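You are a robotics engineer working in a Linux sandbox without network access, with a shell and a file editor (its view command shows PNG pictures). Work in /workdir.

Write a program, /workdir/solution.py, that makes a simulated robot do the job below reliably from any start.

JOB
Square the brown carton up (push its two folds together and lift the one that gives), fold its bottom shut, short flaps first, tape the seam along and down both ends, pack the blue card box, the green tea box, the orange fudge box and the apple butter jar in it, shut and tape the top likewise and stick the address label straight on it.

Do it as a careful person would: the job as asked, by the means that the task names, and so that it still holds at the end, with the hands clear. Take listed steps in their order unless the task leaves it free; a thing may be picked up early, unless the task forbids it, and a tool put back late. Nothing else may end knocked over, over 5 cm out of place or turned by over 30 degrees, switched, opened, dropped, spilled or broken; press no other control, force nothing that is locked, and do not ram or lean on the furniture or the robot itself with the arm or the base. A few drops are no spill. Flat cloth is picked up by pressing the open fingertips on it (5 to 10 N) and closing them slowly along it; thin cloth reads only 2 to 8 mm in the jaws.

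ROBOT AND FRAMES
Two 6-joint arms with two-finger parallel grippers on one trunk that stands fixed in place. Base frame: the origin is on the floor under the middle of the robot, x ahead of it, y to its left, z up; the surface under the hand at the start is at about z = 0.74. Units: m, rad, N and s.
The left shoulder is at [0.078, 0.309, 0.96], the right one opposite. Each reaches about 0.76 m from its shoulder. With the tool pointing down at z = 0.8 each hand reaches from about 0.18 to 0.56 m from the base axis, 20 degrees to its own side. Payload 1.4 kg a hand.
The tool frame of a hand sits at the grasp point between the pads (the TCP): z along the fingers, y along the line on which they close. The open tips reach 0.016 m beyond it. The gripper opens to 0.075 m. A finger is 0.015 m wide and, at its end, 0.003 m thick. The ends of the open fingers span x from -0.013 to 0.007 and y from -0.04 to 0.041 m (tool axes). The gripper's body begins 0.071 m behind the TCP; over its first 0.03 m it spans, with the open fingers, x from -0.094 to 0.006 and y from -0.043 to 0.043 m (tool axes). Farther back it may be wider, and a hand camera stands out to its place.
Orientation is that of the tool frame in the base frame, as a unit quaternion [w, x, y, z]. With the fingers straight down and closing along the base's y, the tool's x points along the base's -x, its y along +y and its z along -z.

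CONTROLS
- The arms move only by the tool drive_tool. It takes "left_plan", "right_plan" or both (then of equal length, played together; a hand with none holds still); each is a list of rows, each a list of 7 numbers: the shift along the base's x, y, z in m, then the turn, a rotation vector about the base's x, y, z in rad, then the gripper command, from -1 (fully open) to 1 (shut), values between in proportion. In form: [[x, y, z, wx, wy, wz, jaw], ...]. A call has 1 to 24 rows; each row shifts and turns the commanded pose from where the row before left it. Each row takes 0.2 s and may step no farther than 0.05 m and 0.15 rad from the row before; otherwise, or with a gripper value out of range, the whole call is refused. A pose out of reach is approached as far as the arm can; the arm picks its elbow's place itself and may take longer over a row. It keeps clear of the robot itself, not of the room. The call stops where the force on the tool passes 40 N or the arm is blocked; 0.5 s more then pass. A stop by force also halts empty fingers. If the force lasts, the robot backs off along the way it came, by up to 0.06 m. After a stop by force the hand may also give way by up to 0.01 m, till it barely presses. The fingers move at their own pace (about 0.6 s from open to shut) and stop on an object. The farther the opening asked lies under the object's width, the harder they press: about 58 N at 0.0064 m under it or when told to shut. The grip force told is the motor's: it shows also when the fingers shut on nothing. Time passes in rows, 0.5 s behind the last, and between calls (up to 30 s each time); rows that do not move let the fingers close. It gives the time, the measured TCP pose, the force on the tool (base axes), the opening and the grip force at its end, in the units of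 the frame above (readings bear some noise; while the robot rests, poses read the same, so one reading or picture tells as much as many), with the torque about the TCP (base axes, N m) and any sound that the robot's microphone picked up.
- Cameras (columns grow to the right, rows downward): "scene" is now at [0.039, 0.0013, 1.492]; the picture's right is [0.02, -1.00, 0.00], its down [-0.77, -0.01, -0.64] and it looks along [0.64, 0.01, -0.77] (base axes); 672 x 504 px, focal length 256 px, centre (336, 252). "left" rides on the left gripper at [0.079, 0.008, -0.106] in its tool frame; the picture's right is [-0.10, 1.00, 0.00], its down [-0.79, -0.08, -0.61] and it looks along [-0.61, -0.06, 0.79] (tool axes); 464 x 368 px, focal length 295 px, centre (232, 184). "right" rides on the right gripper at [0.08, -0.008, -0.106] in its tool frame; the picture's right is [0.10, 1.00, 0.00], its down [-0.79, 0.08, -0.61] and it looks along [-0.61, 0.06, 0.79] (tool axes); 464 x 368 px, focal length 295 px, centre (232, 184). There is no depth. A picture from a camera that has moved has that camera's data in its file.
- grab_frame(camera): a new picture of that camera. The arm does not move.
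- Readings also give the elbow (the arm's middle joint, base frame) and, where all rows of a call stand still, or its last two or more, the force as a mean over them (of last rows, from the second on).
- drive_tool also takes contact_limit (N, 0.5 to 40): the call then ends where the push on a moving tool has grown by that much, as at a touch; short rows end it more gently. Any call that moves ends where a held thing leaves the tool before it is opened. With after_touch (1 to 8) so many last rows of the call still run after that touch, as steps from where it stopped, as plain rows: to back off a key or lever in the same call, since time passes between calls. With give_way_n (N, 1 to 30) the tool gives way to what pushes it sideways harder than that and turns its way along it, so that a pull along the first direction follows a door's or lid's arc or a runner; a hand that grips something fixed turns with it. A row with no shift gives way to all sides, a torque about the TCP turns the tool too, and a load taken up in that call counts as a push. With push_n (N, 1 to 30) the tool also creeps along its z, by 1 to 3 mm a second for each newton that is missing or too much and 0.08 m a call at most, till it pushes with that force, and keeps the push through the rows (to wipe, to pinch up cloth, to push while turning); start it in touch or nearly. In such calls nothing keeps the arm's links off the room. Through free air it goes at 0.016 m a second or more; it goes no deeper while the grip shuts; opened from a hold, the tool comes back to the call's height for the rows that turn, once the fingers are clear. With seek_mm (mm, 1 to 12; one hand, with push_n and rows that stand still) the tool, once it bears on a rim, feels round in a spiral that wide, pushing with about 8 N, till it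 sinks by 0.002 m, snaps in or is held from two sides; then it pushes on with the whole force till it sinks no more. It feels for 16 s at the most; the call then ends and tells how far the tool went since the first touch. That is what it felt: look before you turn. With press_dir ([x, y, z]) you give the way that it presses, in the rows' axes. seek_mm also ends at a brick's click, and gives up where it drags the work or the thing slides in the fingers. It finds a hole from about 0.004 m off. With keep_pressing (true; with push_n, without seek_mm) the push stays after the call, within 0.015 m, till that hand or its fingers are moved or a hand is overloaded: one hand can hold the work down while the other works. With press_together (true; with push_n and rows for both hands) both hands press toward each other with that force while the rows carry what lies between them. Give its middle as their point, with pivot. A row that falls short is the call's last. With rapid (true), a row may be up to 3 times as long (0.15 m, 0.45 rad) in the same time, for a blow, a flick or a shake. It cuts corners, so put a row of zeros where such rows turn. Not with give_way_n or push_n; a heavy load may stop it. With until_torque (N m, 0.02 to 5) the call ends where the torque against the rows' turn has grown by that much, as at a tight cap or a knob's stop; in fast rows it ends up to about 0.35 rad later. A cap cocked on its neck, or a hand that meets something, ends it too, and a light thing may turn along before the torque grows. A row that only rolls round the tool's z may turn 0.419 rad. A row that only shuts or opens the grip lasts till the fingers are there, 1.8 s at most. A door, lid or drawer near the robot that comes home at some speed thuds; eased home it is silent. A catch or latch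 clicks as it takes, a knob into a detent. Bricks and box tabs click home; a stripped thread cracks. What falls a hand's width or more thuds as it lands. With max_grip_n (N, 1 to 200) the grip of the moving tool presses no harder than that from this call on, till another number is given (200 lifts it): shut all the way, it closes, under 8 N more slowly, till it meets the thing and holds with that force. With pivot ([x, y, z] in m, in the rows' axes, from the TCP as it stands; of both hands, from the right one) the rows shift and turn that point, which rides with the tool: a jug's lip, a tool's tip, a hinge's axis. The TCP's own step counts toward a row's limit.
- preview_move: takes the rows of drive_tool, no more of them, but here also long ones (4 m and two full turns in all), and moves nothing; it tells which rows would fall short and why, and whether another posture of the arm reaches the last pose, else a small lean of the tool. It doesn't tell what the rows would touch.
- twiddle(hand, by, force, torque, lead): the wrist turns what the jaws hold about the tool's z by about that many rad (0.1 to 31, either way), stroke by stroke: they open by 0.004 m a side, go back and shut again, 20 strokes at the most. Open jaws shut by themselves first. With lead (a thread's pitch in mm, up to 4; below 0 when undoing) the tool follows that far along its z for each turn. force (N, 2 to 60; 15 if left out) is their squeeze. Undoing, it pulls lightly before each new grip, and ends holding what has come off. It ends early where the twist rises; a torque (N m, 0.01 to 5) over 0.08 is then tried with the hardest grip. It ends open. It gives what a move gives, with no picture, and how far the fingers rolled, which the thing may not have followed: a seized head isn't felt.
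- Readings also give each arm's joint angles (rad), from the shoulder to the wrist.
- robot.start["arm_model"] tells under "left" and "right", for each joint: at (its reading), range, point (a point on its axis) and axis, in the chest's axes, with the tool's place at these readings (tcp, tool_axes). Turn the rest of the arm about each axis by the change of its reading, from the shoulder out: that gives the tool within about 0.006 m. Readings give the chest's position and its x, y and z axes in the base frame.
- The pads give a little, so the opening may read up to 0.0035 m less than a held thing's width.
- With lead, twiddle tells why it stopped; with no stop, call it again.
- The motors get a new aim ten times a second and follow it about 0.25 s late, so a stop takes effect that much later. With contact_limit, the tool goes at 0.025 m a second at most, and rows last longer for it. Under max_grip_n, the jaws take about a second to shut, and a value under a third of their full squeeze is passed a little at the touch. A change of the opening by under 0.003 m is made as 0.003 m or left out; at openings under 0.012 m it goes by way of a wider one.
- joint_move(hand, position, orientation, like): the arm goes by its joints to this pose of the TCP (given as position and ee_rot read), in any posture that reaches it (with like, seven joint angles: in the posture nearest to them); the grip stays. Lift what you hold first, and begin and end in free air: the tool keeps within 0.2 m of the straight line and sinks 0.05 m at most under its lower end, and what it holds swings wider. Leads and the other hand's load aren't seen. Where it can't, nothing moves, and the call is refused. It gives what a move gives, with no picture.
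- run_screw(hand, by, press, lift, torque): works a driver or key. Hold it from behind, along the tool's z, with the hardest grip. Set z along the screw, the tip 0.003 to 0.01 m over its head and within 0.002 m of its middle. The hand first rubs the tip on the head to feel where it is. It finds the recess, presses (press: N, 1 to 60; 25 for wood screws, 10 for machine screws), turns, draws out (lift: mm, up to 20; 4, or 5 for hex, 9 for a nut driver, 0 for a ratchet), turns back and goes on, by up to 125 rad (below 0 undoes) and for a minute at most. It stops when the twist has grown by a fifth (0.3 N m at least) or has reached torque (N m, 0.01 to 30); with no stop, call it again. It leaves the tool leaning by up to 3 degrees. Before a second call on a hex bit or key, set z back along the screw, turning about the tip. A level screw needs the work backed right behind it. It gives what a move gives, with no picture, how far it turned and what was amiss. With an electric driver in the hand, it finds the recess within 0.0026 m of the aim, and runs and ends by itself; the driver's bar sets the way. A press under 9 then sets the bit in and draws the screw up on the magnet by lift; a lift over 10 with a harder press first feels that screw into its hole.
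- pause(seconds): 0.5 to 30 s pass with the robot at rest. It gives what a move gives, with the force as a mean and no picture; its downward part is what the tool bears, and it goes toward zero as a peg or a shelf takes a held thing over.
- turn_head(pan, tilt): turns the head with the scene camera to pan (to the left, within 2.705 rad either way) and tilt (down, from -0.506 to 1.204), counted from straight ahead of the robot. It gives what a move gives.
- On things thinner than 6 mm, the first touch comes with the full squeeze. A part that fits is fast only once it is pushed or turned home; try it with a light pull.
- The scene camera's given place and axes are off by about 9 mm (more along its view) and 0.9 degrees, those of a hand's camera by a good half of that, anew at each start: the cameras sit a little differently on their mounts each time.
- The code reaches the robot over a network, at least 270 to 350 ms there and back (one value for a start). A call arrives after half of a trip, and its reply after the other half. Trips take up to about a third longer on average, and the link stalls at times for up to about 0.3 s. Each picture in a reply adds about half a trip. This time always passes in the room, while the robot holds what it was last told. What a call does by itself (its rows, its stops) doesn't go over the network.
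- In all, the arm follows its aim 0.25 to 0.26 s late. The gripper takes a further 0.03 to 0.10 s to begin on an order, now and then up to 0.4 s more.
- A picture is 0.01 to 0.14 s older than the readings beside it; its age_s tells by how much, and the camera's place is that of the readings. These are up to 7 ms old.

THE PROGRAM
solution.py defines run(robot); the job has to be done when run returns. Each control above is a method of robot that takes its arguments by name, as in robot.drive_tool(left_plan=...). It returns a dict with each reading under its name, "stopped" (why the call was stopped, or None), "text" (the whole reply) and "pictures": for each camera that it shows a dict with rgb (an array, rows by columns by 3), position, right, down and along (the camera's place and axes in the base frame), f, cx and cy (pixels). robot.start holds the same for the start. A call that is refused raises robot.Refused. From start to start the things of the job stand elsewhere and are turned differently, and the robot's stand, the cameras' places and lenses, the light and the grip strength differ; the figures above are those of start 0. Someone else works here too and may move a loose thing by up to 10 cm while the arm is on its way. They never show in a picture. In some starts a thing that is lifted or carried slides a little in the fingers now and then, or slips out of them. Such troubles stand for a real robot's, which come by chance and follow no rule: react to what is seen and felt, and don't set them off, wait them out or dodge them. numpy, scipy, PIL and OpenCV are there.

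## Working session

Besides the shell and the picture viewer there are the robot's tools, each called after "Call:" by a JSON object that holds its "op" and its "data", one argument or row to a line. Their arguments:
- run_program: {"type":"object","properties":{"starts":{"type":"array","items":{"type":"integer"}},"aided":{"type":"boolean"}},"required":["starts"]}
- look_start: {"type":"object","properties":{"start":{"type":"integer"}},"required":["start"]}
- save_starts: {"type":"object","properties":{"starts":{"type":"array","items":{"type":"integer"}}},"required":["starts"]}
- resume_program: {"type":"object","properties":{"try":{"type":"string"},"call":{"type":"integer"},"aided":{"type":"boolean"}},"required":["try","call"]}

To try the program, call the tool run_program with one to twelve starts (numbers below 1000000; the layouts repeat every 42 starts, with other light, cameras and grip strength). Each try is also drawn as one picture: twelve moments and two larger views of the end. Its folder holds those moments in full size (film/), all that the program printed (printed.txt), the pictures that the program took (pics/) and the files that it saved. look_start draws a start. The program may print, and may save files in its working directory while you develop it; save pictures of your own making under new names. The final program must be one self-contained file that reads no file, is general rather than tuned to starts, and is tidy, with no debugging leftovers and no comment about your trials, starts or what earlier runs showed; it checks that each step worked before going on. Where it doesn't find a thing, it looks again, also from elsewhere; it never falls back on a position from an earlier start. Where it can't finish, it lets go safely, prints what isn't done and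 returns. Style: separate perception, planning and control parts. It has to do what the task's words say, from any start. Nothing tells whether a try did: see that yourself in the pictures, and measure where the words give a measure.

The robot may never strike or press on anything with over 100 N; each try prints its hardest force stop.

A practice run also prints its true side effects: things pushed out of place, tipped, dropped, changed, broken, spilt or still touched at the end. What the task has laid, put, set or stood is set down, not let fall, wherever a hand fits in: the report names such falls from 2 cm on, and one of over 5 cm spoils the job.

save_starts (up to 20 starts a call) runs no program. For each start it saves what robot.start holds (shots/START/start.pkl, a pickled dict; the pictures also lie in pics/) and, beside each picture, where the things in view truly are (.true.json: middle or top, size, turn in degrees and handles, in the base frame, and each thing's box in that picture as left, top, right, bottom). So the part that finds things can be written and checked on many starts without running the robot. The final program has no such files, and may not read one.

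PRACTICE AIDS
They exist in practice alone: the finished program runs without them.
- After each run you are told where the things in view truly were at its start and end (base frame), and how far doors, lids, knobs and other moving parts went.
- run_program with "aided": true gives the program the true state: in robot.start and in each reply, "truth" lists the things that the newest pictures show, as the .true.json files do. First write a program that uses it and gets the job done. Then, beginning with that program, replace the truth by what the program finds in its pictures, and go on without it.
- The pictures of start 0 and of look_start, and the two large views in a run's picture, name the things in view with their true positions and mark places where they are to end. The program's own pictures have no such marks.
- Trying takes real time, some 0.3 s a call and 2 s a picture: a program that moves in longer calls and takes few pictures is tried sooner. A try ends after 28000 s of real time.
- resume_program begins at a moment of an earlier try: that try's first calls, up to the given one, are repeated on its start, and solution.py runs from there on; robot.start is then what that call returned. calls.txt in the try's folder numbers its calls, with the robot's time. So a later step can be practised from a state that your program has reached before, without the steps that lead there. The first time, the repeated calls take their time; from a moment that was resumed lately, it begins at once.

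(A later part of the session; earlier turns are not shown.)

View /workdir/v/a.png

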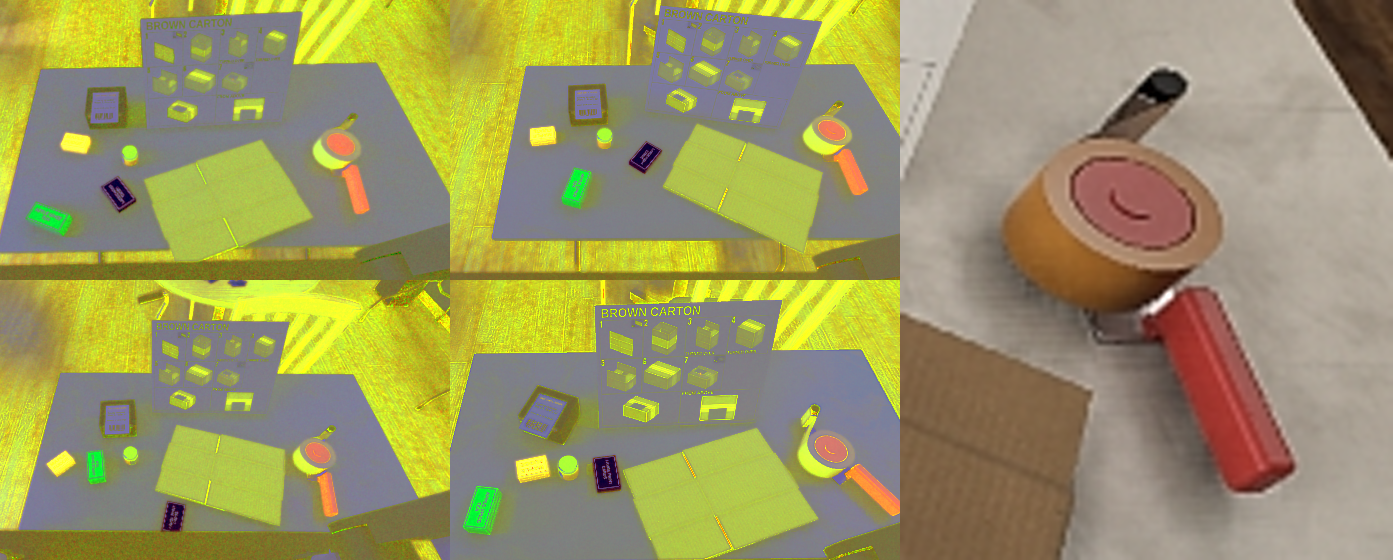

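```bash
cd /workdir && cat > src/30_things.py <<'E'
# ======================================================================================
# Things
# ======================================================================================

def disc(radius, *heights):
    angles = np.arange(0, 360, 22.5)
    return np.vstack([vectors(radius * cosd(angles), radius * sind(angles), z) for z in heights])


@dataclass(frozen=True)
class Thing:
    """Something that stands on the table: boxes give its bulk, hulls its outline in a picture."""
    x: float
    y: float
    yaw: float

    @property
    def frame(self):
        return Frame.level(self.x, self.y, self.yaw)

    def boxes(self):
        raise NotImplementedError

    def hulls(self):
        return [box.corners() for box in self.boxes()]

    def holes(self):
        return []

    def apart(self, other):
        return np.hypot(self.x - other.x, self.y - other.y)


@dataclass(frozen=True)
class Table(Thing):
    """Its frame lies on the near edge."""
    depth: float = 0.6
    left: float = 0.5
    right: float = 0.7

    def boxes(self):
        return [self.frame.box((0, -self.right, -0.03), (self.depth, self.left, 0))]

    def hulls(self):
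        return [self.boxes()[0].corners()[1::2]]

    def inset(self, points):
        """How far points lie within the edges."""
        x, y, _ = np.moveaxis(self.frame.local(points), -1, 0)
        return np.min([x, self.depth - x, self.left - y, y + self.right], 0)


@dataclass(frozen=True)
class Leaflet(Thing):
    """A board that leans away from the robot; its frame lies on its foot."""
    WIDTH, HEIGHT, LEAN = 0.42, 0.297, 28

    def boxes(self):
        return [self.frame.child(NIL, Ry(self.LEAN)).box((-0.004, -self.WIDTH / 2, 0),
                                                         (0.05, self.WIDTH / 2, self.HEIGHT))]

    def hulls(self):
        return [self.frame.child(NIL, Ry(self.LEAN)).box((0, -self.WIDTH / 2, 0),
                                                         (0, self.WIDTH / 2, self.HEIGHT)).corners()]


LABEL = V(0.114, 0.076, 0)


@dataclass(frozen=True)
class Feeder(Thing):
    """The label lies on top and juts out toward the frame's -x."""
    HEIGHT, LABEL_AT = 0.075, -0.026

    def boxes(self):
        return [self.frame.box((-0.059, -0.06, 0), (0.059, 0.06, self.HEIGHT)), self.label()]

    def label(self):
        return Box(self.frame.at(self.LABEL_AT, 0, self.HEIGHT), self.frame.axes, LABEL / 2)

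    def hulls(self):
        return [self.boxes()[0].corners()]

    def holes(self):
        return [self.label().corners()]


@dataclass(frozen=True)
class Good(Thing):
    name: str
    size: tuple
    tint: tuple                         # log of red over green and of green over blue
    round: bool = False
    z: float = TABLE_Z

    @property
    def frame(self):
        return Frame.level(self.x, self.y, self.yaw, self.z)

    def boxes(self):
        long, wide, high = self.size
        return [self.frame.box((-long / 2, -wide / 2, 0), (long / 2, wide / 2, high))]

    def hulls(self):
        return [self.frame.place(disc(self.size[0] / 2, 0, self.size[2]))] if self.round else super().hulls()


GOODS = [Good(0, 0, 0, 'blue card box', (0.09, 0.058, 0.02), (-0.33, -0.55)),
         Good(0, 0, 0, 'green tea box', (0.1, 0.052, 0.038), (-0.42, 0.46)),
         Good(0, 0, 0, 'orange fudge box', (0.075, 0.048, 0.03), (0.62, 0.8)),
         Good(0, 0, 0, 'apple butter jar', (0.048, 0.048, 0.048), (0.2, 0.6), round=True)]


@dataclass(frozen=True)
class Gun(Thing):
    """The tape gun on its side; its frame lies under the roller, with x from handle to roller."""
    ROLL = V(-0.117, 0.056, 0)
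    MIDDLE = 0.029                      # height of the tape's and the handle's middle

    def handle(self):
        return self.frame.box((-0.294, 0.02, 0.013), (-0.175, 0.045, 0.045))

    def boxes(self):
        return [self.handle(), self.frame.box((-0.12, -0.013, 0), (0.013, 0.035, 0.056)),
                *[self.frame.child(self.ROLL, Rz(yaw)).box((-0.056, -0.03, 0), (0.056, 0.03, 0.058))
                  for yaw in (0, 60, 120)]]

    def hulls(self):
        """Only the red parts: handle and hub."""
        return [self.handle().corners(), self.frame.place(self.ROLL + disc(0.038, 0.056))]


@dataclass(frozen=True)
class Carton(Thing):
    """The carton, lying on a long wall or standing on one end, with its frame on the table.

    The lead end faces the robot or is up. Flap angles count inward from straight on; those of the
    lead end are, as it stands, the near, right, far and left flap's.
    """
    standing: bool = False
    shear: float = 2.0                  # angle between the walls: 0 flat, 90 square
    near: float = 0.0
    right: float = 0.0
    far: float = 0.0
    left: float = 0.0
    tail_shut: bool = False

    LONG, WIDE, WALL, FLAP, CARD = 0.2234, 0.1634, 0.101, 0.08, 0.0035

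    @property
    def rim(self):
        """Frame in the middle of the upper flaps' hinges, as the carton stands."""
        return self.frame.child(V(0, 0, self.WALL + (2 * self.CARD if self.tail_shut else self.FLAP + 0.001)))

    def panels(self):
        """The four corners of each wall, then of each lead flap, then of each open tail flap."""
        slant = self.WIDE * V(sind(self.shear), -cosd(self.shear), 0)
        first = V(0, self.LONG / 2, 0) - (slant / 2 if self.standing else 0)
        ring = first + np.array([NIL, V(0, -self.LONG, 0), V(0, -self.LONG, 0) + slant, slant])
        start, end = ring, np.roll(ring, -1, 0)
        inward = np.cross(UP, end - start) / length(end - start)[:, None]
        angles = V(self.near, self.right, self.far, self.left)[:, None]
        sunk = V(0, 0.004, 0, 0.004)[:, None] * UP
        reach = self.FLAP * (cosd(angles) * UP + sind(angles) * inward)

        def strip(low, high):
            return np.stack([start + low, end + low, end + high, start + high], 1)
        quads = [strip(-self.WALL * UP, NIL), strip(-sunk, reach - sunk)]
        if not self.tail_shut:
            quads.append(strip(-self.WALL * UP, sunk - (self.WALL + self.FLAP) * UP))
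        elif self.standing:
            quads[0] = strip(-(self.WALL + self.CARD) * UP, NIL)
        if self.standing:
            return self.rim.place(np.concatenate(quads))
        return self.frame.child(V(-self.WALL / 2, 0, self.CARD), Ry(-90)).place(np.concatenate(quads))

    def hulls(self):
        panels = self.panels()
        return [*panels, panels[:4, :2].reshape(-1, 3)] if self.tail_shut else list(panels)

    def boxes(self):
        boxes = []
        for a, b, _, d in self.panels():
            u, v = (b - a) / length(b - a), (d - a) / length(d - a)
            boxes.append(Box((b + d) / 2, np.c_[u, v, np.cross(u, v)],
                             V(length(b - a), length(d - a), self.CARD) / 2))
        return boxes


E
cat > src/40_perception.py <<'E'
# ======================================================================================
# Perception
# ======================================================================================

def ramp(values, zero, one):
    return np.clip((values - zero) / (one - zero), 0, 1)


class View:
    """One picture, with its camera and with its colours told relative to the table's."""

    def __init__(self, picture, shift=NIL, skew=NIL):
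        self.origin = V(*picture['position']) + shift
        self.axes = turn_of(skew) @ np.c_[picture['right'], picture['down'], picture['along']]
        self.focal, self.centre = picture['f'], V(picture['cx'], picture['cy']) - 0.5
        rgb = np.asarray(picture['rgb'], np.float32)
        self.shape = rgb.shape[:2]
        self.hidden = np.zeros(self.shape, bool)
        sample = rgb[self.mask([BASE.box((0.3, -0.6, TABLE_Z), (0.6, 0.35, TABLE_Z)).corners()])]
        sample = sample if len(sample) > 500 else rgb.reshape(-1, 3)
        pale = sample[sample.max(1) < 1.4 * sample.min(1) + 2]
        pale = pale if len(pale) > 100 else sample
        self.tone = rgb / np.median(pale[pale.mean(1) >= np.percentile(pale.mean(1), 50)], 0)
        self.light = self.tone.mean(2)
        self.tint = -np.diff(np.log(self.tone + 0.03))

    def project(self, points):
        local = (points - self.origin) @ self.axes
        return self.centre + self.focal * local[..., :2] / np.maximum(local[..., 2:], 0.02)

    def ground(self, pixels, z=TABLE_Z):
        u, v = np.moveaxis((pixels - self.centre) / self.focal, -1, 0)
        rays = vectors(u, v, 1) @ self.axes.T
        return self.origin + rays * ((z - self.origin[2]) / np.minimum(rays[..., 2:], -1e-3))

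    def draw(self, canvas, hulls, value=1, corner=0, zoom=1):
        for hull in hulls:
            pixels = np.clip((self.project(hull) - corner + 0.5) * zoom - 0.5, -9000, 9000)
            cv2.fillConvexPoly(canvas, cv2.convexHull(np.int32(np.round(pixels * 16))), value, shift=4)

    def mask(self, hulls, grow=0):
        canvas = np.zeros(self.shape, np.uint8)
        self.draw(canvas, hulls)
        return cv2.dilate(canvas, np.ones((2 * grow + 1,) * 2)) > 0

    def hide(self, centres, radii):
        """Mark what the given balls cover as not seen."""
        canvas = np.zeros(self.shape, np.uint8)
        rim = np.c_[disc(1, 0)[:, :2], np.zeros(16)] @ self.axes.T
        self.draw(canvas, [centre + rim * (1.1 * radius + 0.007) for centre, radius in zip(centres, radii)
                           if (centre - self.origin) @ self.axes[:, 2] > radius + 0.03])
        self.hidden |= cv2.morphologyEx(canvas, cv2.MORPH_CLOSE, np.ones((7, 7))) > 0

    def coloured(self):
        return np.maximum(ramp(length(self.tint), 0.08, 0.2), self.dark())

    def dark(self):
        return ramp(self.light, 0.5, 0.3)

    def pale(self):
        return ramp(length(self.tint), 0.2, 0.1) * ramp(self.light, 0.5, 0.7)

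    def red(self):
        return ramp(self.tint[..., 0] - np.abs(self.tint[..., 1]), 0.15, 0.45)

    def tinted(self, tint):
        """How much each pixel has the hue of a tint, and at least half of its strength."""
        share = self.tint @ tint / np.dot(tint, tint)
        askew = length(self.tint - share[..., None] * tint) / length(tint)
        return ramp(share, 0.25, 0.65) * ramp(askew / np.maximum(share, 0.3), 0.5, 0.3)

    def blobs(self, likeness, z, smallest):
        """Places on a level of the patches that are alike, the largest first."""
        found = cv2.morphologyEx(np.uint8((likeness > 0.5) & ~self.hidden), cv2.MORPH_CLOSE, np.ones((3, 3)))
        _, _, stats, centres = cv2.connectedComponentsWithStats(found)
        places = self.ground(centres[1:], z)
        areas = stats[1:, cv2.CC_STAT_AREA] * (length(places - self.origin) / self.focal) ** 2
        return [places[i] for i in np.argsort(-areas) if areas[i] > smallest]


class Fit:
    """Fits the outline of a thing to evidence that is 1 on it, -1 off it and 0 where unknown."""

    def __init__(self, view, evidence, things, margin=0.05):
        self.view = view
        points = np.vstack([hull for thing in things for hull in thing.hulls()])
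        pixels = view.project(points)
        pad = margin * view.focal / length(points.mean(0) - view.origin)
        size = V(*view.shape[::-1])
        self.corner = np.clip(pixels.min(0) - pad, 0, size - 2).astype(int)
        (u0, v0), (u1, v1) = self.corner, np.clip(pixels.max(0) + pad, self.corner + 2, size).astype(int)
        self.zoom = int(np.clip(500 / max(u1 - u0, v1 - v0), 1, 5))
        crop = np.float32(np.where(view.hidden, 0, evidence)[v0:v1, u0:u1])
        self.evidence = cv2.resize(crop, None, fx=self.zoom, fy=self.zoom, interpolation=cv2.INTER_LINEAR)

    def outline(self, thing):
        canvas = np.zeros(self.evidence.shape, np.uint8)
        self.view.draw(canvas, thing.hulls(), 1, self.corner, self.zoom)
        self.view.draw(canvas, thing.holes(), 0, self.corner, self.zoom)
        return canvas

    def score(self, thing):
        """Evidence within the outline, in pixels."""
        canvas = self.outline(thing)
        return cv2.mean(self.evidence, canvas)[0] * cv2.countNonZero(canvas) / self.zoom ** 2

    def quality(self, thing):
        """Mean evidence within the outline, and the share of a band round it that speaks against it."""
        canvas = self.outline(thing)
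        inner, outer = (cv2.dilate(canvas, np.ones((2 * n * self.zoom + 1,) * 2)) for n in (1, 4))
        return cv2.mean(self.evidence, canvas)[0], cv2.mean(np.maximum(self.evidence, 0), outer - inner)[0]

    def refine(self, guesses, steps, keep=3, stiffness=0.0, rounds=5):
        """Climb from the best guesses by steps in the named fields, which halve each round."""
        names, sizes = list(steps), V(*steps.values())
        random = np.random.default_rng(0)
        results = []
        for guess in sorted(guesses, key=self.score, reverse=True)[:keep]:
            start = V(*[getattr(guess, name) for name in names])

            def varied(offset):
                return replace(guess, **dict(zip(names, start + offset * sizes)))

            def merit(offset):
                return self.score(varied(offset)) - np.sum(stiffness * offset ** 2)
            best = np.zeros(len(names))
            top = merit(best)
            for scale in 0.5 ** np.arange(rounds):
                for _ in range(12):
                    before = top
                    mixed = random.normal(size=(len(names), len(names))) / np.sqrt(len(names))
                    for move in np.vstack([np.eye(len(names)), mixed]) * scale:
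                        for trial in (best + move, best - move):
                            if (value := merit(trial)) > top:
                                best, top = trial, value
                                break
                    if top < before + 0.05:
                        break
            results.append((top, varied(best)))
        return max(results, key=lambda result: result[0])[1]


PLACE = dict(x=0.008, y=0.008, yaw=6)


def find_table(view):
    guess = Table(0.25, 0, 0, 0.5, 0.35, 0.6)
    fit = Fit(view, 2 * view.pale() - 1, [guess], margin=0.5)
    table = fit.refine([guess], dict(x=0.03, yaw=2, depth=0.03, left=0.04, right=0.04), rounds=4)
    return table if fit.quality(table)[0] > 0.1 else None


def find_leaflet(view, table):
    evidence = np.where(view.mask(table.hulls(), 1), 0, 2 * view.pale() - 0.8)
    guesses = [Leaflet(x, y, 0) for x in np.arange(0.45, 0.85, 0.03) for y in np.arange(-0.6, 0.3, 0.04)]
    fit = Fit(view, evidence, guesses)
    leaflet = fit.refine(guesses, PLACE, keep=1)
    fit = Fit(view, evidence, [leaflet])
    leaflet = fit.refine([leaflet], PLACE)
    return leaflet if fit.quality(leaflet)[0] > 0.1 else None


def find_by_colour(view, likeness, model, height, yaws, allowed, offset=NIL):
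    """The best fit of a model at the patches that have its colour."""
    found = []
    for place in [p for p in view.blobs(likeness, height, 4e-4) if allowed(p)][:4]:
        guesses = [replace(model, x=x, y=y, yaw=yaw) for yaw in yaws for x, y, _ in [place - Rz(yaw) @ offset]]
        fit = Fit(view, 2 * likeness - 1, guesses)
        thing = fit.refine(guesses, PLACE, keep=2)
        inside, around = fit.quality(thing)
        found.append((inside - 2 * around, thing))
    quality, thing = max(found, key=lambda pair: pair[0], default=(0, None))
    return thing if quality > 0.1 else None


E
python build.py; cat > t_per.py <<'E'
from dv import *
from core import *
import time
np.set_printoptions(precision=3,suppress=True,linewidth=200)
ims=[]
for n,L in logs('054'):
    t0=time.time(); v=View(L[0]['pic']); T={}
    for e in L: T.update(e['T'])
    v.hidden|=v.mask([PLATFORM.corners()],2)
    for a in ARMS: v.hide(*a.balls(Arm.PARKED))
    tb=find_table(v); lf=find_leaflet(v,tb); ok=lambda p:tb.inset(p)>0 and p[0]<.75
    th=[tb,lf]
    for g in GOODS: th.append(find_by_colour(v,v.tinted(V(*g.tint)) if not g.round else v.tinted(V(*g.tint))*ramp(v.tint[...,1],.35,.45),g,.74+g.size[2]*.7,[0] if g.round else range(0,180,15),ok))
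    th.append(find_by_colour(v,v.dark()*ramp(length(v.tint),.4,.25),Feeder(0,0,0),.79,range(-60,61,15),ok))
    th.append(find_by_colour(v,v.red(),Gun(0,0,0),.79,range(-60,61,15),ok,Gun.ROLL))
    ev=np.where(v.mask(tb.hulls()),2*v.coloured()-1,-v.pale()); ev[v.mask([b.corners() for t in th[1:] if t for b in t.boxes()],1)&(ev>0)]=0
    gs=[Carton(x,y,yaw) for x in np.arange(.25,.56,.04) for y in np.arange(-.35,.05,.04) for yaw in(-30,-10,10,30)]
    c=Fit(v,ev,gs).refine(gs,PLACE,keep=1); c=Fit(v,ev,[c]).refine([c],PLACE); th.append(c)
    im=cv2.resize(L[0]['pic']['rgb'],None,fx=2,fy=2,interpolation=cv2.INTER_CUBIC); im[cv2.resize(np.uint8(v.hidden),None,fx=2,fy=2)>0]//=2
    for t in th:
        if t:
            for h in t.hulls(): cv2.polylines(im,[cv2.convexHull(np.int32((v.project(h)+.5)*2*16-8))],True,(0,255,255),1,cv2.LINE_AA,4)
    ims.append(cv2.resize(im[140:740,300:1280],None,fx=.5,fy=.5,interpolation=cv2.INTER_AREA))
    print(n,'%.1fs'%(time.time()-t0),'table',np.array([tb.x,tb.yaw,tb.depth,tb.left,tb.right]),'leaf',lf and np.array([lf.x-tb.x,lf.y,lf.yaw]),'gun',th[7] and np.array([th[7].x,th[7].y,th[7].yaw]),[t is not None for t in th].count(False))
    pickle.dump((th,T),open(f'/tmp/th{n}.pkl','wb'))
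mont(ims,3)
E
python t_per.py
```

```text
6 0.8s table [ 0.318 18.1    0.557  0.179  0.934] leaf [  0.285  -0.253 -10.898] gun None 4
7 1.1s table [0.225 1.499 0.665 0.401 0.821] leaf [ 0.417 -0.18   3.743] gun [ 0.618 -0.589 -4.623] 0
10 1.1s table [0.271 0.204 0.645 0.241 0.948] leaf [ 0.456 -0.371 -0.09 ] gun [ 0.645 -0.705  9.733] 0
12 1.1s table [0.254 0.266 0.637 0.289 0.911] leaf [ 0.395 -0.335 -9.979] gun [ 0.669 -0.712 -0.362] 1
17 1.1s table [ 0.301 -0.287  0.503  0.387  0.794] leaf [ 0.232 -0.23  -5.233] gun [  0.564  -0.632 -10.37 ] 1
21 0.9s table [ 0.177 -0.535  0.64   0.394  0.797] leaf [ 0.445 -0.196 -1.481] gun [ 0.517 -0.576 -9.211] 0
22 1.1s table [0.206 0.167 0.612 0.441 0.742] leaf [ 0.419 -0.174  0.232] gun [ 0.564 -0.512 -0.329] 0
27 0.8s table [0.37  8.414 0.472 0.364 0.826] leaf [ 0.217 -0.266 -0.922] gun None 5
29 0.9s table [ 0.314 -0.059  0.481  0.396  0.784] leaf [ 0.258 -0.262 -7.684] gun [ 0.504 -0.468 14.306] 3
32 1.1s table [0.279 0.005 0.655 0.341 0.857] leaf [ 0.456 -0.301 -2.999] gun [ 0.674 -0.513 37.696] 0
36 1.2s table [0.187 0.995 0.601 0.383 0.772] leaf [ 0.336 -0.176  2.976] gun [ 0.556 -0.509 29.809] 1
41 0.9s table [ 0.224 -0.6    0.654  0.306  0.901] leaf [ 0.445 -0.344  1.43 ] gun [ 0.618 -0.705  2.017] 0
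```

View /workdir/v/a.png

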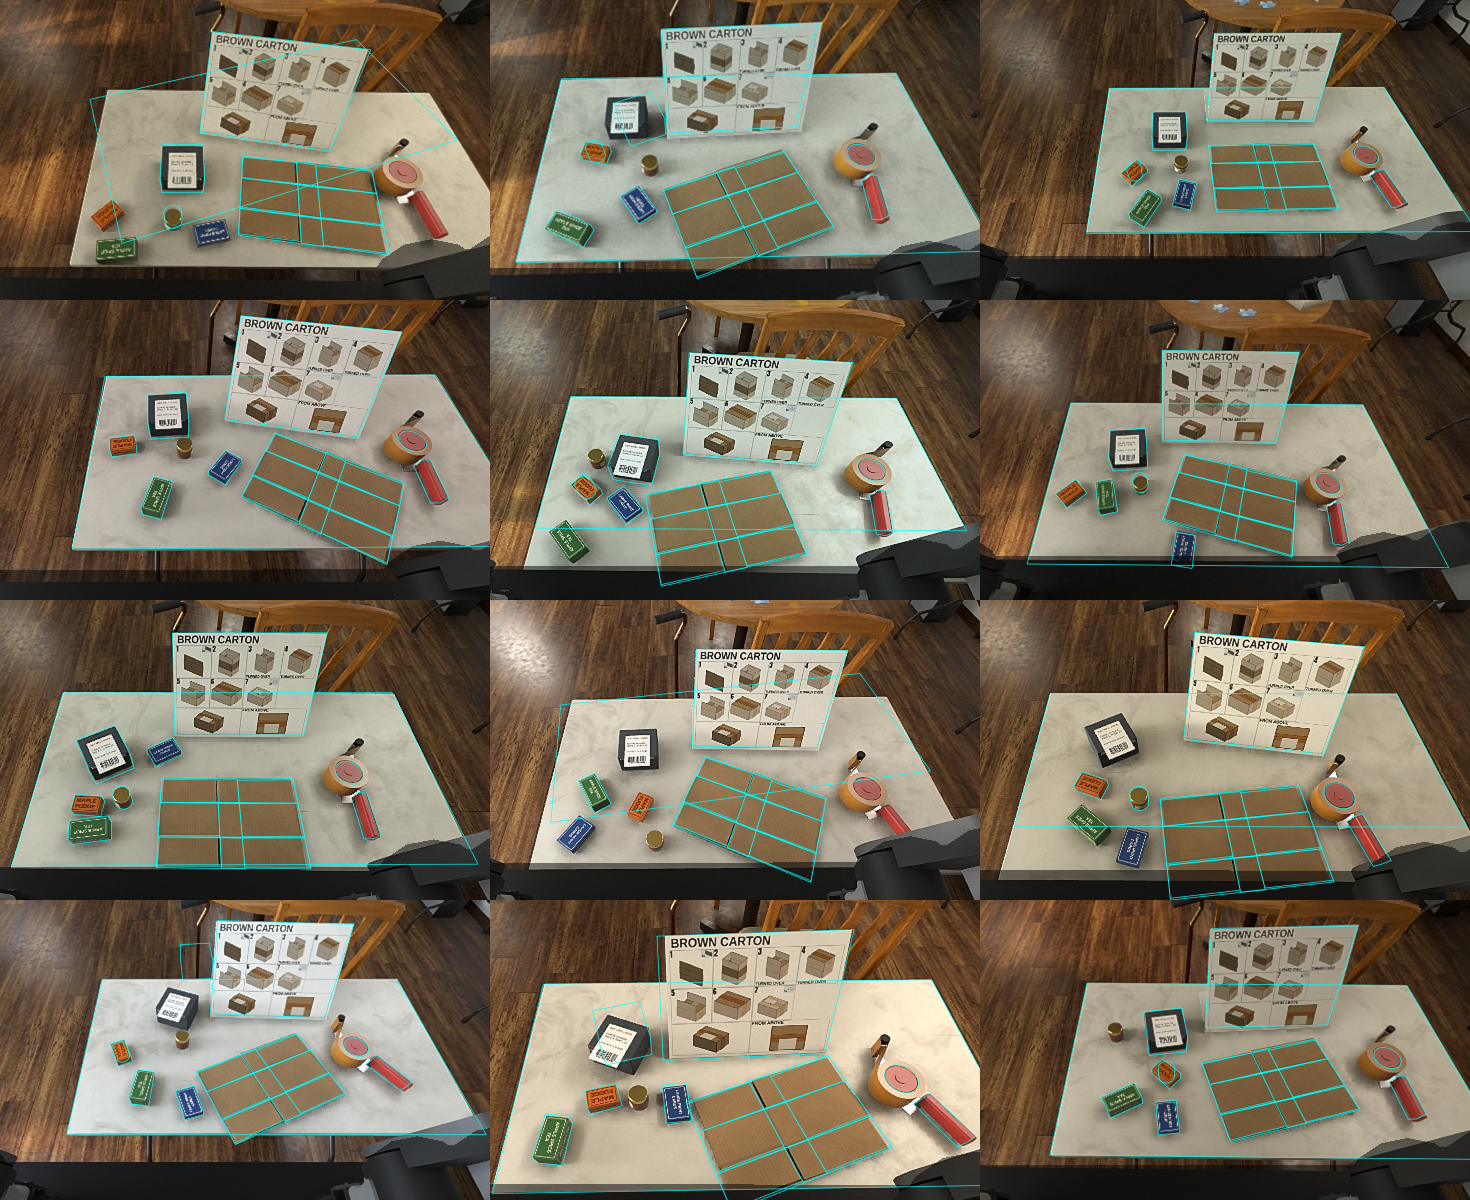

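```bash
cd /workdir && python - <<'E'
from dv import *
from core import *
ims=[]
for n,L in logs('054'):
    if n not in(7,27,32,36): continue
    v=View(L[0]['pic']); g=GOODS[3]
    a=np.dstack([ramp(length(v.tint),.2,.1)*ramp(v.light,.4,.55)]*3)
    b=np.dstack([v.tinted(V(*GOODS[2].tint)),v.tinted(V(.17,.63))*ramp(v.tint[...,1]-v.tint[...,0],.15,.3),v.dark()*ramp(length(v.tint),.4,.25)])
    ims+=[np.uint8(a[70:370,150:640]*255),np.uint8(b[70:370,150:640]*255),cv2.resize(np.uint8(np.clip(v.tone*160,0,255))[150:300,200:445],None,fx=2,fy=2)]
mont(ims,3)
E
```

```text
(no output)
```

View /workdir/v/a.png

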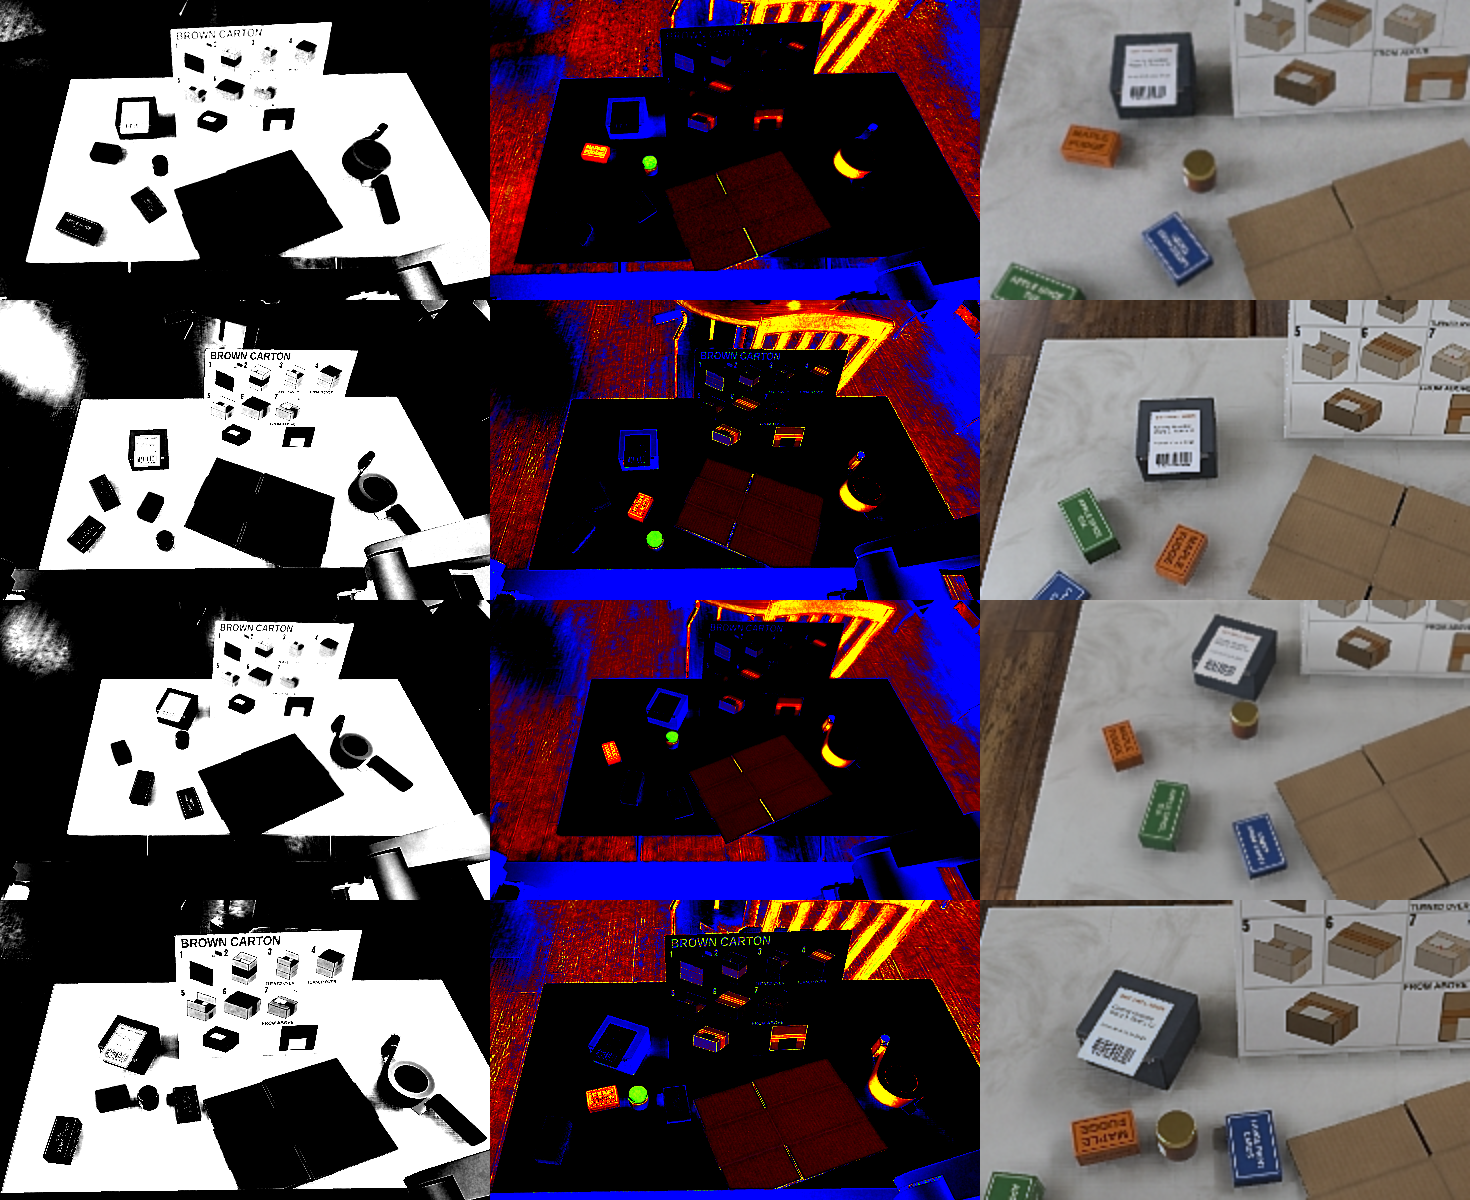

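```bash
cd /workdir && python - <<'E'
s=open('src/30_things.py').read()
a=s.index('@dataclass(frozen=True)\nclass Table'); b=s.index('@dataclass(frozen=True)\nclass Leaflet')
s=s[:a]+'''@dataclass(frozen=True)
class Table(Thing):
    """Its frame lies in the middle of the near edge."""
    DEPTH, WIDTH = 0.65, 1.2

    def boxes(self):
        return [self.frame.box((0, -self.WIDTH / 2, -0.03), (self.DEPTH, self.WIDTH / 2, 0))]

    def hulls(self):
        return [self.boxes()[0].corners()[1::2]]

    def inset(self, points):
        """How far points lie within the edges."""
        x, y, _ = np.moveaxis(self.frame.local(points), -1, 0)
        return np.min([x, self.DEPTH - x, self.WIDTH / 2 - np.abs(y)], 0)


'''+s[b:]
s=s.replace('''        return [self.frame.place(disc(self.size[0] / 2, 0, self.size[2]))] if self.round else super().hulls()''','''        """Of the jar, only the lid."""
        long, _, high = self.size
        return [self.frame.place(disc(long / 2, high - 0.008, high))] if self.round else super().hulls()''').replace("(0.2, 0.6), round","(0.17, 0.63), round")
open('src/30_things.py','w').write(s)
s=open('src/40_perception.py').read()
a=s.index('    def coloured(self)'); b=s.index('    def red(self)')
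s=s[:a]+'''    def brown(self):
        return ramp(self.tint.sum(-1), 0.1, 0.32)

    def dark(self):
        return ramp(self.light, 0.45, 0.3) * ramp(length(self.tint), 0.45, 0.3) * ramp(self.tint[..., 1], 0.05, -0.05)

    def pale(self):
        return ramp(length(self.tint), 0.2, 0.1) * ramp(self.light, 0.4, 0.6)

'''+s[b:]
s=s.replace('''class View:''','''def filled(likeness):
    """The likeness with the print on its patches taken as part of them."""
    patches = cv2.morphologyEx(np.uint8(likeness > 0.5), cv2.MORPH_CLOSE, np.ones((3, 3)))
    cv2.drawContours(patches, cv2.findContours(patches, cv2.RETR_EXTERNAL, cv2.CHAIN_APPROX_SIMPLE)[0], -1, 1, -1)
    return np.maximum(likeness, cv2.erode(patches, np.ones((3, 3))))


class View:''')
s=s.replace('''        return ramp(share, 0.25, 0.65) * ramp(askew / np.maximum(share, 0.3), 0.5, 0.3)''','''        return ramp(share, 0.25, 0.65) * ramp(askew / np.maximum(share, 0.3), spread + 0.1, spread - 0.1)''').replace("def tinted(self, tint):","def tinted(self, tint, spread):").replace('''        share = self.tint @ tint''','''        tint = V(*tint)
        share = self.tint @ tint''')
a=s.index('def find_table')
s=s[:a]+'''def find_table(view):
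    guesses = [Table(x, y, 0) for x in np.arange(0.1, 0.4, 0.05) for y in np.arange(-0.5, 0.2, 0.05)]
    fit = Fit(view, 2 * filled(view.pale()) - 1, guesses)
    table = fit.refine(guesses, dict(x=0.02, y=0.02, yaw=2), keep=1, rounds=4)
    return table if fit.quality(table)[0] > 0.5 else None


def find_leaflet(view, table):
    evidence = np.where(view.mask(table.hulls(), 1), 0, 2 * filled(view.pale() * (view.light > 0.65)) - 1)
    guesses = [Leaflet(x, y, 0) for x in np.arange(0.45, 0.85, 0.03) for y in np.arange(-0.6, 0.3, 0.04)]
    leaflet = Fit(view, evidence, guesses).refine(guesses, PLACE)
    fit = Fit(view, evidence, [leaflet])
    leaflet = fit.refine([leaflet], PLACE)
    return leaflet if fit.quality(leaflet)[0] > 0.1 else None


def find_by_colour(view, likeness, model, height, yaws, allowed, offsets=(NIL,)):
    """The best fit of a model at the patches that have its colour."""
    found = []
    for place in [p for p in view.blobs(likeness, height, 4e-4) if allowed(p)][:4]:
        guesses = [replace(model, x=x, y=y, yaw=yaw) for yaw in yaws for offset in offsets
                   for x, y, _ in [place - Rz(yaw) @ offset]]
        fit = Fit(view, 2 * likeness - 1, guesses)
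        thing = fit.refine(guesses, PLACE)
        inside, around = fit.quality(thing)
        found.append((inside - 2 * around, thing))
    quality, thing = max(found, key=lambda pair: pair[0], default=(0, None))
    return thing if quality > 0.2 else None


def find_good(view, good, allowed):
    likeness = filled(view.tinted(good.tint, 0.25 if good.round else 0.4) * (length(view.tint) > 0.3))
    yaws = [0] if good.round else range(0, 180, 15)
    return find_by_colour(view, likeness, good, good.z + 0.8 * good.size[2], yaws, allowed)


def find_feeder(view, allowed):
    offsets = [V(x, y, 0) for x in (-0.015, 0, 0.015) for y in (-0.015, 0, 0.015)]
    return find_by_colour(view, view.dark(), Feeder(0, 0, 0), TABLE_Z + 0.06, range(-75, 76, 15), allowed, offsets)


def find_gun(view, allowed):
    return find_by_colour(view, filled(view.red()), Gun(0, 0, 0), TABLE_Z + 0.05, range(-90, 91, 15), allowed,
                          [Gun.ROLL, Gun(0, 0, 0).handle().origin * (1, 1, 0)])


'''
open('src/40_perception.py','w').write(s)
s=open('t_per.py').read()
a=s.index('    for g in GOODS'); b=s.index('    ev=np')
s=s[:a]+'''    ok=lambda p:tb.inset(p)>0 and not v.mask(lf.hulls())[tuple(v.project(p).astype(int)[::-1])]
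    th+=[find_good(v,g,ok) for g in GOODS]+[find_feeder(v,ok),find_gun(v,ok)]
'''+s[b:]
s=s.replace('v.coloured()','v.brown()').replace('tb.depth,tb.left,tb.right','tb.y')
open('t_per.py','w').write(s)
E
python build.py; python t_per.py; cat > t_cam.py <<'E'
from dv import *
from core import *
np.set_printoptions(precision=1,suppress=True,linewidth=200)
CAM={}
def flat_true(T):
    I=T['brown carton inside']; yaw=I['yaw']+90; return np.r_[V(*I['top'][:2])+(Rz(yaw)@V(.045,0,0))[:2],yaw]
for n,L in logs('054'):
    th,T=pickle.load(open(f'/tmp/th{n}.pkl','rb')); v=View(L[0]['pic']); X=[];U=[];Y=[];N=[]
    for g in th[2:6]:
        t=T[g.name]; X.append(t['centre']); U.append(v.project(g.boxes()[0].origin)); Y.append(0 if g.round else wrapped(g.yaw-t['yaw'],180))
    t=T['address label']; X.append(t['centre']); U.append(v.project(th[6].label().origin)); Y.append(wrapped(th[6].yaw-t['yaw']-90))
    x,y,yaw=flat_true(T); c=th[8]; Y.append(c.yaw-yaw)
    for p in((.13,.11),(-.13,.11),(.13,-.27),(-.13,-.27)): X.append(Frame.level(x,y,yaw).at(*p,.005)); U.append(v.project(c.frame.at(*p,.005)))
    X=np.array(X);U=np.array(U); o,A=v.origin,v.axes
    def res(z):
        v.origin=o+z[:3]; v.axes=turn_of(z[3:])@A; return np.r_[((v.project(X)-U)/.3).ravel(),z[:3]/.007,z[3:]/.012]
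    z=least_squares(res,np.zeros(6)).x; res(z); CAM[n]=z
    E=np.array([v.ground(u,x[2])-x for u,x in zip(U,X)])*1000
    print(n,z[:3]*1000,np.degrees(z[3:]),'res',length(E),'yaw',np.array(Y)-np.degrees(-z[5]))
    if 'leaflet' in T: l=th[1]; p=v.ground(View(L[0]['pic']).project(l.frame.at(.14,0,.262)),1.002); print('    leaf',(p-T['leaflet']['centre'])*1000,round(l.yaw-90-T['leaflet']['yaw'],1))
    if 'red tape gun' in T: l=th[7]; t=T['red tape gun']; print('    gun',(v.ground(View(L[0]['pic']).project(l.frame.at(-.234,.0325,.029)),.769)-t['handles'][0])*1000,l.yaw+np.degrees(z[5])-t['yaw'])
pickle.dump(CAM,open('/tmp/cam.pkl','wb'))
E
python t_cam.py
```

```text
6 1.0s table [ 0.186 -0.352 -0.303] leaf [  0.416  -0.253 -10.338] gun [ 0.569 -0.65   7.788] 1
7 1.0s table [ 0.232  1.678 -0.202] leaf [ 0.41  -0.19   3.785] gun [ 0.618 -0.589 -4.535] 1
10 1.2s table [ 0.27  -0.112 -0.354] leaf [ 0.456 -0.373  0.896] gun [ 0.644 -0.698 11.917] 1
12 1.1s table [ 0.252  0.343 -0.31 ] leaf [  0.397  -0.335 -10.159] gun [ 0.669 -0.707  1.157] 0
17 1.2s table [ 0.179  2.363 -0.217] leaf [ 0.353 -0.231 -4.937] gun [  0.564  -0.633 -10.346] 1
21 1.0s table [ 0.167 -0.24  -0.207] leaf [ 0.455 -0.198 -1.079] gun [  0.514  -0.581 -10.754] 1
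22 1.2s table [ 0.173  0.157 -0.158] leaf [ 0.451 -0.173  0.125] gun [ 0.564 -0.512 -0.329] 1
27 1.2s table [ 0.171  1.192 -0.215] leaf [ 0.417 -0.263 -2.491] gun [ 0.523 -0.554 21.836] 1Traceback (most recent call last):
  File "/workdir/t_per.py", line 11, in <module>
    tb=find_table(v); lf=find_leaflet(v,tb); ok=lambda p:tb.inset(p)>0 and p[0]<.75
                         ~~~~~~~~~~~~^^^^^^
  File "/workdir/core.py", line 610, in find_leaflet
    evidence = np.where(view.mask(table.hulls(), 1), 0, 2 * filled(view.pale() * (view.light > 0.65)) - 1)
                                  ^^^^^^^^^^^
AttributeError: 'NoneType' object has no attribute 'hulls'
Traceback (most recent call last):
  File "/workdir/t_cam.py", line 11, in <module>
    t=T['address label']; X.append(t['centre']); U.append(v.project(th[6].label().origin)); Y.append(wrapped(th[6].yaw-t['yaw']-90))
                                                                    ^^^^^^^^^^^
AttributeError: 'NoneType' object has no attribute 'label'
```

```bash
cd /workdir && sed -i 's/return table if fit.quality(table)\[0\] > 0.5/return table if fit.quality(table)[0] > 0.2/' src/40_perception.py && python build.py && python - <<'E'
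from dv import *
from core import *
ims=[]
for n,L in logs('054'):
    v=View(L[0]['pic']); T={}
    for e in L: T.update(e['T'])
    t=T['address label']; c=V(*t['centre'])+Rz(t['yaw']+90)@V(.026,0,0); f=Feeder(c[0],c[1],t['yaw']+90); fit=Fit(v,2*v.dark()-1,[f]); f=fit.refine([f],PLACE); m=v.mask(f.hulls())&~v.mask(f.holes(),1)&(v.light<.5)
    print(n,np.round(fit.quality(f),2),np.round(np.percentile(np.c_[v.tint[m],v.light[m]],[20,50,80],axis=0).T.ravel(),2))
    u,w=v.project(c).astype(int); im=np.hstack([np.uint8(np.clip(v.tone*160,0,255))[w-35:w+35,u-35:u+35],np.uint8(np.dstack([v.dark()]*3)*255)[w-35:w+35,u-35:u+35]]); im=cv2.resize(im,None,fx=2.5,fy=2.5)
    for h in f.hulls()+f.holes(): cv2.polylines(im,[cv2.convexHull(np.int32((v.project(h)-(u-35,w-35)+.5)*2.5))],True,(255,0,0),1)
    ims.append(im)
mont(ims,4)
E
```

```text
6 [-0.25  0.  ] [-0.08 -0.04 -0.01 -0.11 -0.06  0.01  0.28  0.34  0.36]
7 [0.19 0.  ] [-0.11 -0.07 -0.04 -0.12 -0.09 -0.05  0.21  0.29  0.35]
10 [0. 0.] [-0.09 -0.07 -0.05 -0.11 -0.08 -0.02  0.21  0.31  0.35]
12 [0.23 0.  ] [-0.07 -0.05 -0.01 -0.11 -0.09 -0.04  0.17  0.31  0.35]
17 [0.03 0.  ] [-0.09 -0.07 -0.04 -0.11 -0.08 -0.02  0.23  0.34  0.36]
21 [-0.2  0. ] [-0.08 -0.04 -0.01 -0.1  -0.05  0.03  0.17  0.32  0.35]
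22 [-0.25  0.  ] [-0.09 -0.07 -0.03 -0.12 -0.09 -0.    0.16  0.36  0.39]
27 [-0.22  0.  ] [-0.08 -0.06 -0.02 -0.12 -0.09 -0.03  0.23  0.38  0.41]
29 [-0.38  0.  ] [-0.07 -0.04  0.02 -0.11 -0.06  0.04  0.15  0.34  0.38]
32 [0.1 0. ] [-0.08 -0.06 -0.04 -0.11 -0.1  -0.06  0.25  0.34  0.36]
36 [-0.01  0.  ] [-0.06 -0.05 -0.01 -0.11 -0.08 -0.02  0.25  0.31  0.36]
41 [-0.14  0.  ] [-0.07 -0.04  0.   -0.1  -0.04  0.03  0.17  0.31  0.34]
```

View /workdir/v/a.png

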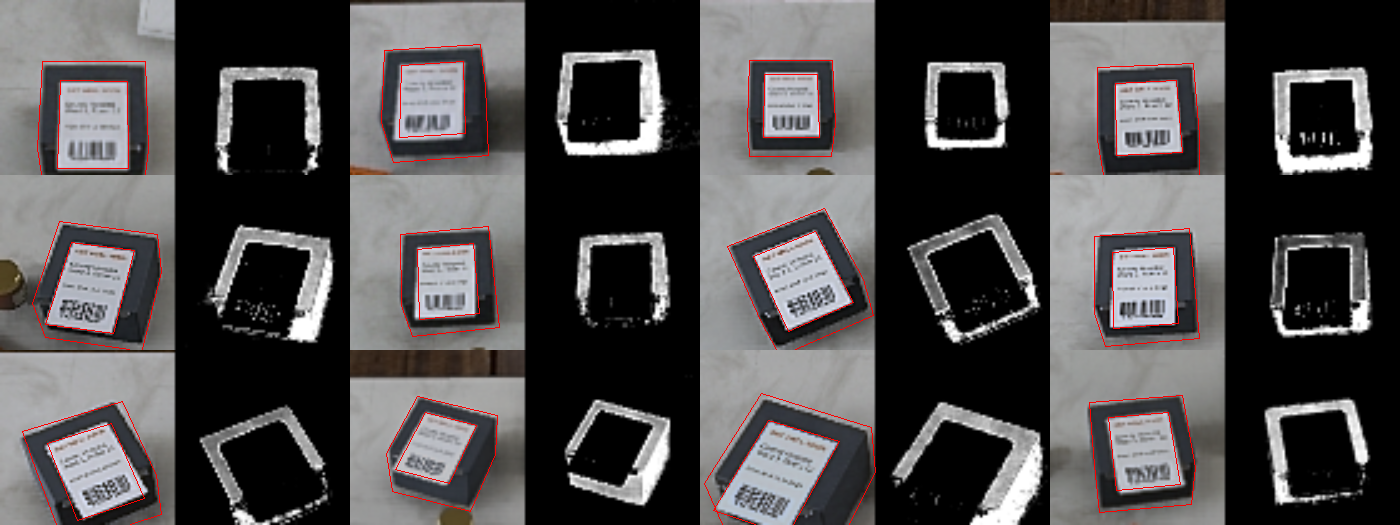

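```bash
cd /workdir && python - <<'E'
s=open('src/40_perception.py').read()
a=s.index('        return ramp(self.light, 0.45, 0.3)'); b=s.index('\n',a)
s=s[:a]+'''        """Black, or a dark bluish grey, but not a shadow."""
        bluish = ramp(self.light, 0.7, 0.5) * ramp(self.tint.sum(-1), -0.02, -0.1)
        return np.maximum(ramp(self.light, 0.38, 0.26), bluish) * ramp(length(self.tint), 0.45, 0.3)'''+s[b:]
open('src/40_perception.py','w').write(s)
s=open('src/30_things.py').read()
s=s.replace("self.frame.box((-0.059, -0.06, 0), (0.059, 0.06, self.HEIGHT))","self.frame.box((-0.056, -0.057, 0), (0.056, 0.057, self.HEIGHT))")
open('src/30_things.py','w').write(s)
E
python build.py; python t_per.py | cut -c1-120; python t_cam.py
```

```text
6 1.3s table [ 0.186 -0.352 -0.303] leaf [  0.416  -0.253 -10.338] gun [ 0.569 -0.65   7.788] 0
7 1.3s table [ 0.232  1.678 -0.202] leaf [ 0.41  -0.19   3.785] gun [ 0.618 -0.589 -4.535] 0
10 1.5s table [ 0.27  -0.112 -0.354] leaf [ 0.456 -0.373  0.896] gun [ 0.644 -0.698 11.917] 0
12 1.4s table [ 0.252  0.343 -0.31 ] leaf [  0.397  -0.335 -10.159] gun [ 0.669 -0.707  1.157] 0
17 1.5s table [ 0.179  2.363 -0.217] leaf [ 0.353 -0.231 -4.937] gun [  0.564  -0.633 -10.346] 0
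21 1.5s table [ 0.167 -0.24  -0.207] leaf [ 0.455 -0.198 -1.079] gun [  0.514  -0.581 -10.754] 0
22 1.5s table [ 0.173  0.157 -0.158] leaf [ 0.451 -0.173  0.125] gun [ 0.564 -0.512 -0.329] 0
27 1.3s table [ 0.171  1.192 -0.215] leaf [ 0.417 -0.263 -2.491] gun [ 0.523 -0.554 21.836] 0
29 1.4s table [ 0.158  1.613 -0.204] leaf [ 0.414 -0.26  -7.942] gun [ 0.504 -0.467 14.85 ] 0
32 1.4s table [ 0.277 -0.258 -0.256] leaf [ 0.455 -0.299 -2.971] gun [ 0.68  -0.521 34.431] 0
36 1.3s table [ 0.147  1.466 -0.218] leaf [ 0.376 -0.178  3.196] gun [ 0.554 -0.504 31.37 ] 0
41 1.2s table [ 0.221 -0.814 -0.295] leaf [ 0.448 -0.348  2.167] gun [ 0.618 -0.705  2.017] 0
6 [ 8.2 -5.2 -1.7] [ 0.3 -0.7  0.8] res [3.9 1.4 1.2 2.8 1.9 0.6 2.8 1.5 0.4] yaw [ 0.9 -5.7 -1.5  0.8  0.9  0.5]
    leaf [ 52.6 -10.7 129. ] -0.3
7 [-0.3  8.5 -4.3] [-0.3  0.3 -1.1] res [2.4 1.4 1.3 3.2 3.8 3.  2.2 2.8 0.6] yaw [-3.  -9.3 -1.1 -1.1 -1.1 -0.4]
    leaf [ 67.5  -2.2 129. ] 0.8
    gun [16.5 -5.2  0. ] 0.3624929368558112
10 [-8.3  0.7  4.4] [ 0.3 -0.2 -0.1] res [1.7 2.1 1.5 4.4 1.2 2.2 2.3 1.8 0.7] yaw [ 1.2  4.8  0.8 -0.1 -0.1  0.4]
    leaf [ 60.2  -4.5 129. ] 0.9
    gun [7.2 5.3 0. ] 1.7732685387331149
12 [ 2.1  6.4 -6. ] [ 0.1 -1.1 -0.2] res [1.2 2.8 2.1 2.7 1.1 1.8 4.6 2.5 1. ] yaw [ 3.7  3.8  2.4 -0.2 -0.5  0.9]
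    leaf [ 59.6 -16.8 129. ] 0.8
    gun [ 4.8 -1.8  0. ] 2.983126652095896
17 [ -1.4 -11.2  10.2] [ 0.6 -0.1  0.9] res [3.4 1.5 3.8 3.6 3.  7.2 6.1 4.7 1.5] yaw [-1.   1.2 -1.8  0.9  0.4  1. ]
    leaf [ 59.8  -9.8 129. ] 0.1
    gun [11.7 -1.5  0. ] 2.593402314187246
21 [4.5 7.6 5.6] [-0.3  0.4  0.1] res [5.1 2.3 2.5 3.6 2.9 3.1 2.6 2.4 1.2] yaw [ 2.1  4.6  0.   0.1 -0.2  0.2]
    leaf [ 58.8  -3.6 129. ] -0.1
    gun [ 7.2 -0.1  0. ] -0.6107780757728669
22 [-4.9 -2.7  4.5] [0.2 0.1 0.3] res [3.3 5.1 2.  3.5 0.6 3.3 3.2 1.4 1.4] yaw [-2.3 -5.9 -3.6  0.3  0.1  0.5]
    leaf [ 53.8  -1.  129. ] 0.1
    gun [4.4 8.7 0. ] -0.04478286400811543
27 [-4.9 10.8 -1.4] [-0.1 -0.5 -0.8] res [2.9 3.  0.2 2.6 0.9 2.9 3.5 2.2 1. ] yaw [-0.4 -1.6  1.1 -0.8 -1.4  0.6]
    leaf [ 61.9  -7.9 129. ] -0.5
    gun [5.9 3.6 0. ] 2.059502286011174
29 [  2.6 -11.9   0.4] [ 0.3 -0.7  0.3] res [1.6 2.5 0.4 3.  1.4 1.4 1.5 1.7 0.2] yaw [ 2.3 -3.9 -1.7  0.3 -0.3  0.3]
    leaf [ 56.3  -8.9 129. ] 0.1
    gun [10.7  6.4  0. ] 3.1856367254333975
32 [-10.6   4.   -1.7] [-0.  -0.   0.2] res [1.  1.9 0.6 3.  1.4 0.7 0.6 0.3 0.3] yaw [-4.4  7.8 -0.5  0.2 -0.1  0.1]
    gun [ 9.8 11.2  0. ] -0.3623084547396118
36 [-4.7 -3.6 11.6] [ 0.6 -0.6 -1.1] res [5.9 6.4 3.5 1.7 2.8 8.3 8.7 6.4 2.7] yaw [-2.1  1.6  3.5 -1.1 -1.6  1.5]
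    leaf [ 47.4   7.7 129. ] 1.2
    gun [ 0.6 21.2  0. ] 1.2852644377841536
41 [ -8.4  -1.5 -10.1] [-0.3 -0.5  0.6] res [0.8 1.9 1.1 2.6 0.9 2.4 1.2 0.7 0.7] yaw [-1.6  0.6 -0.9  0.6  0.2  0.1]
    leaf [ 65.3  -4.  129. ] -1.8
    gun [10.2  2.   0. ] -0.3488750042286095
```

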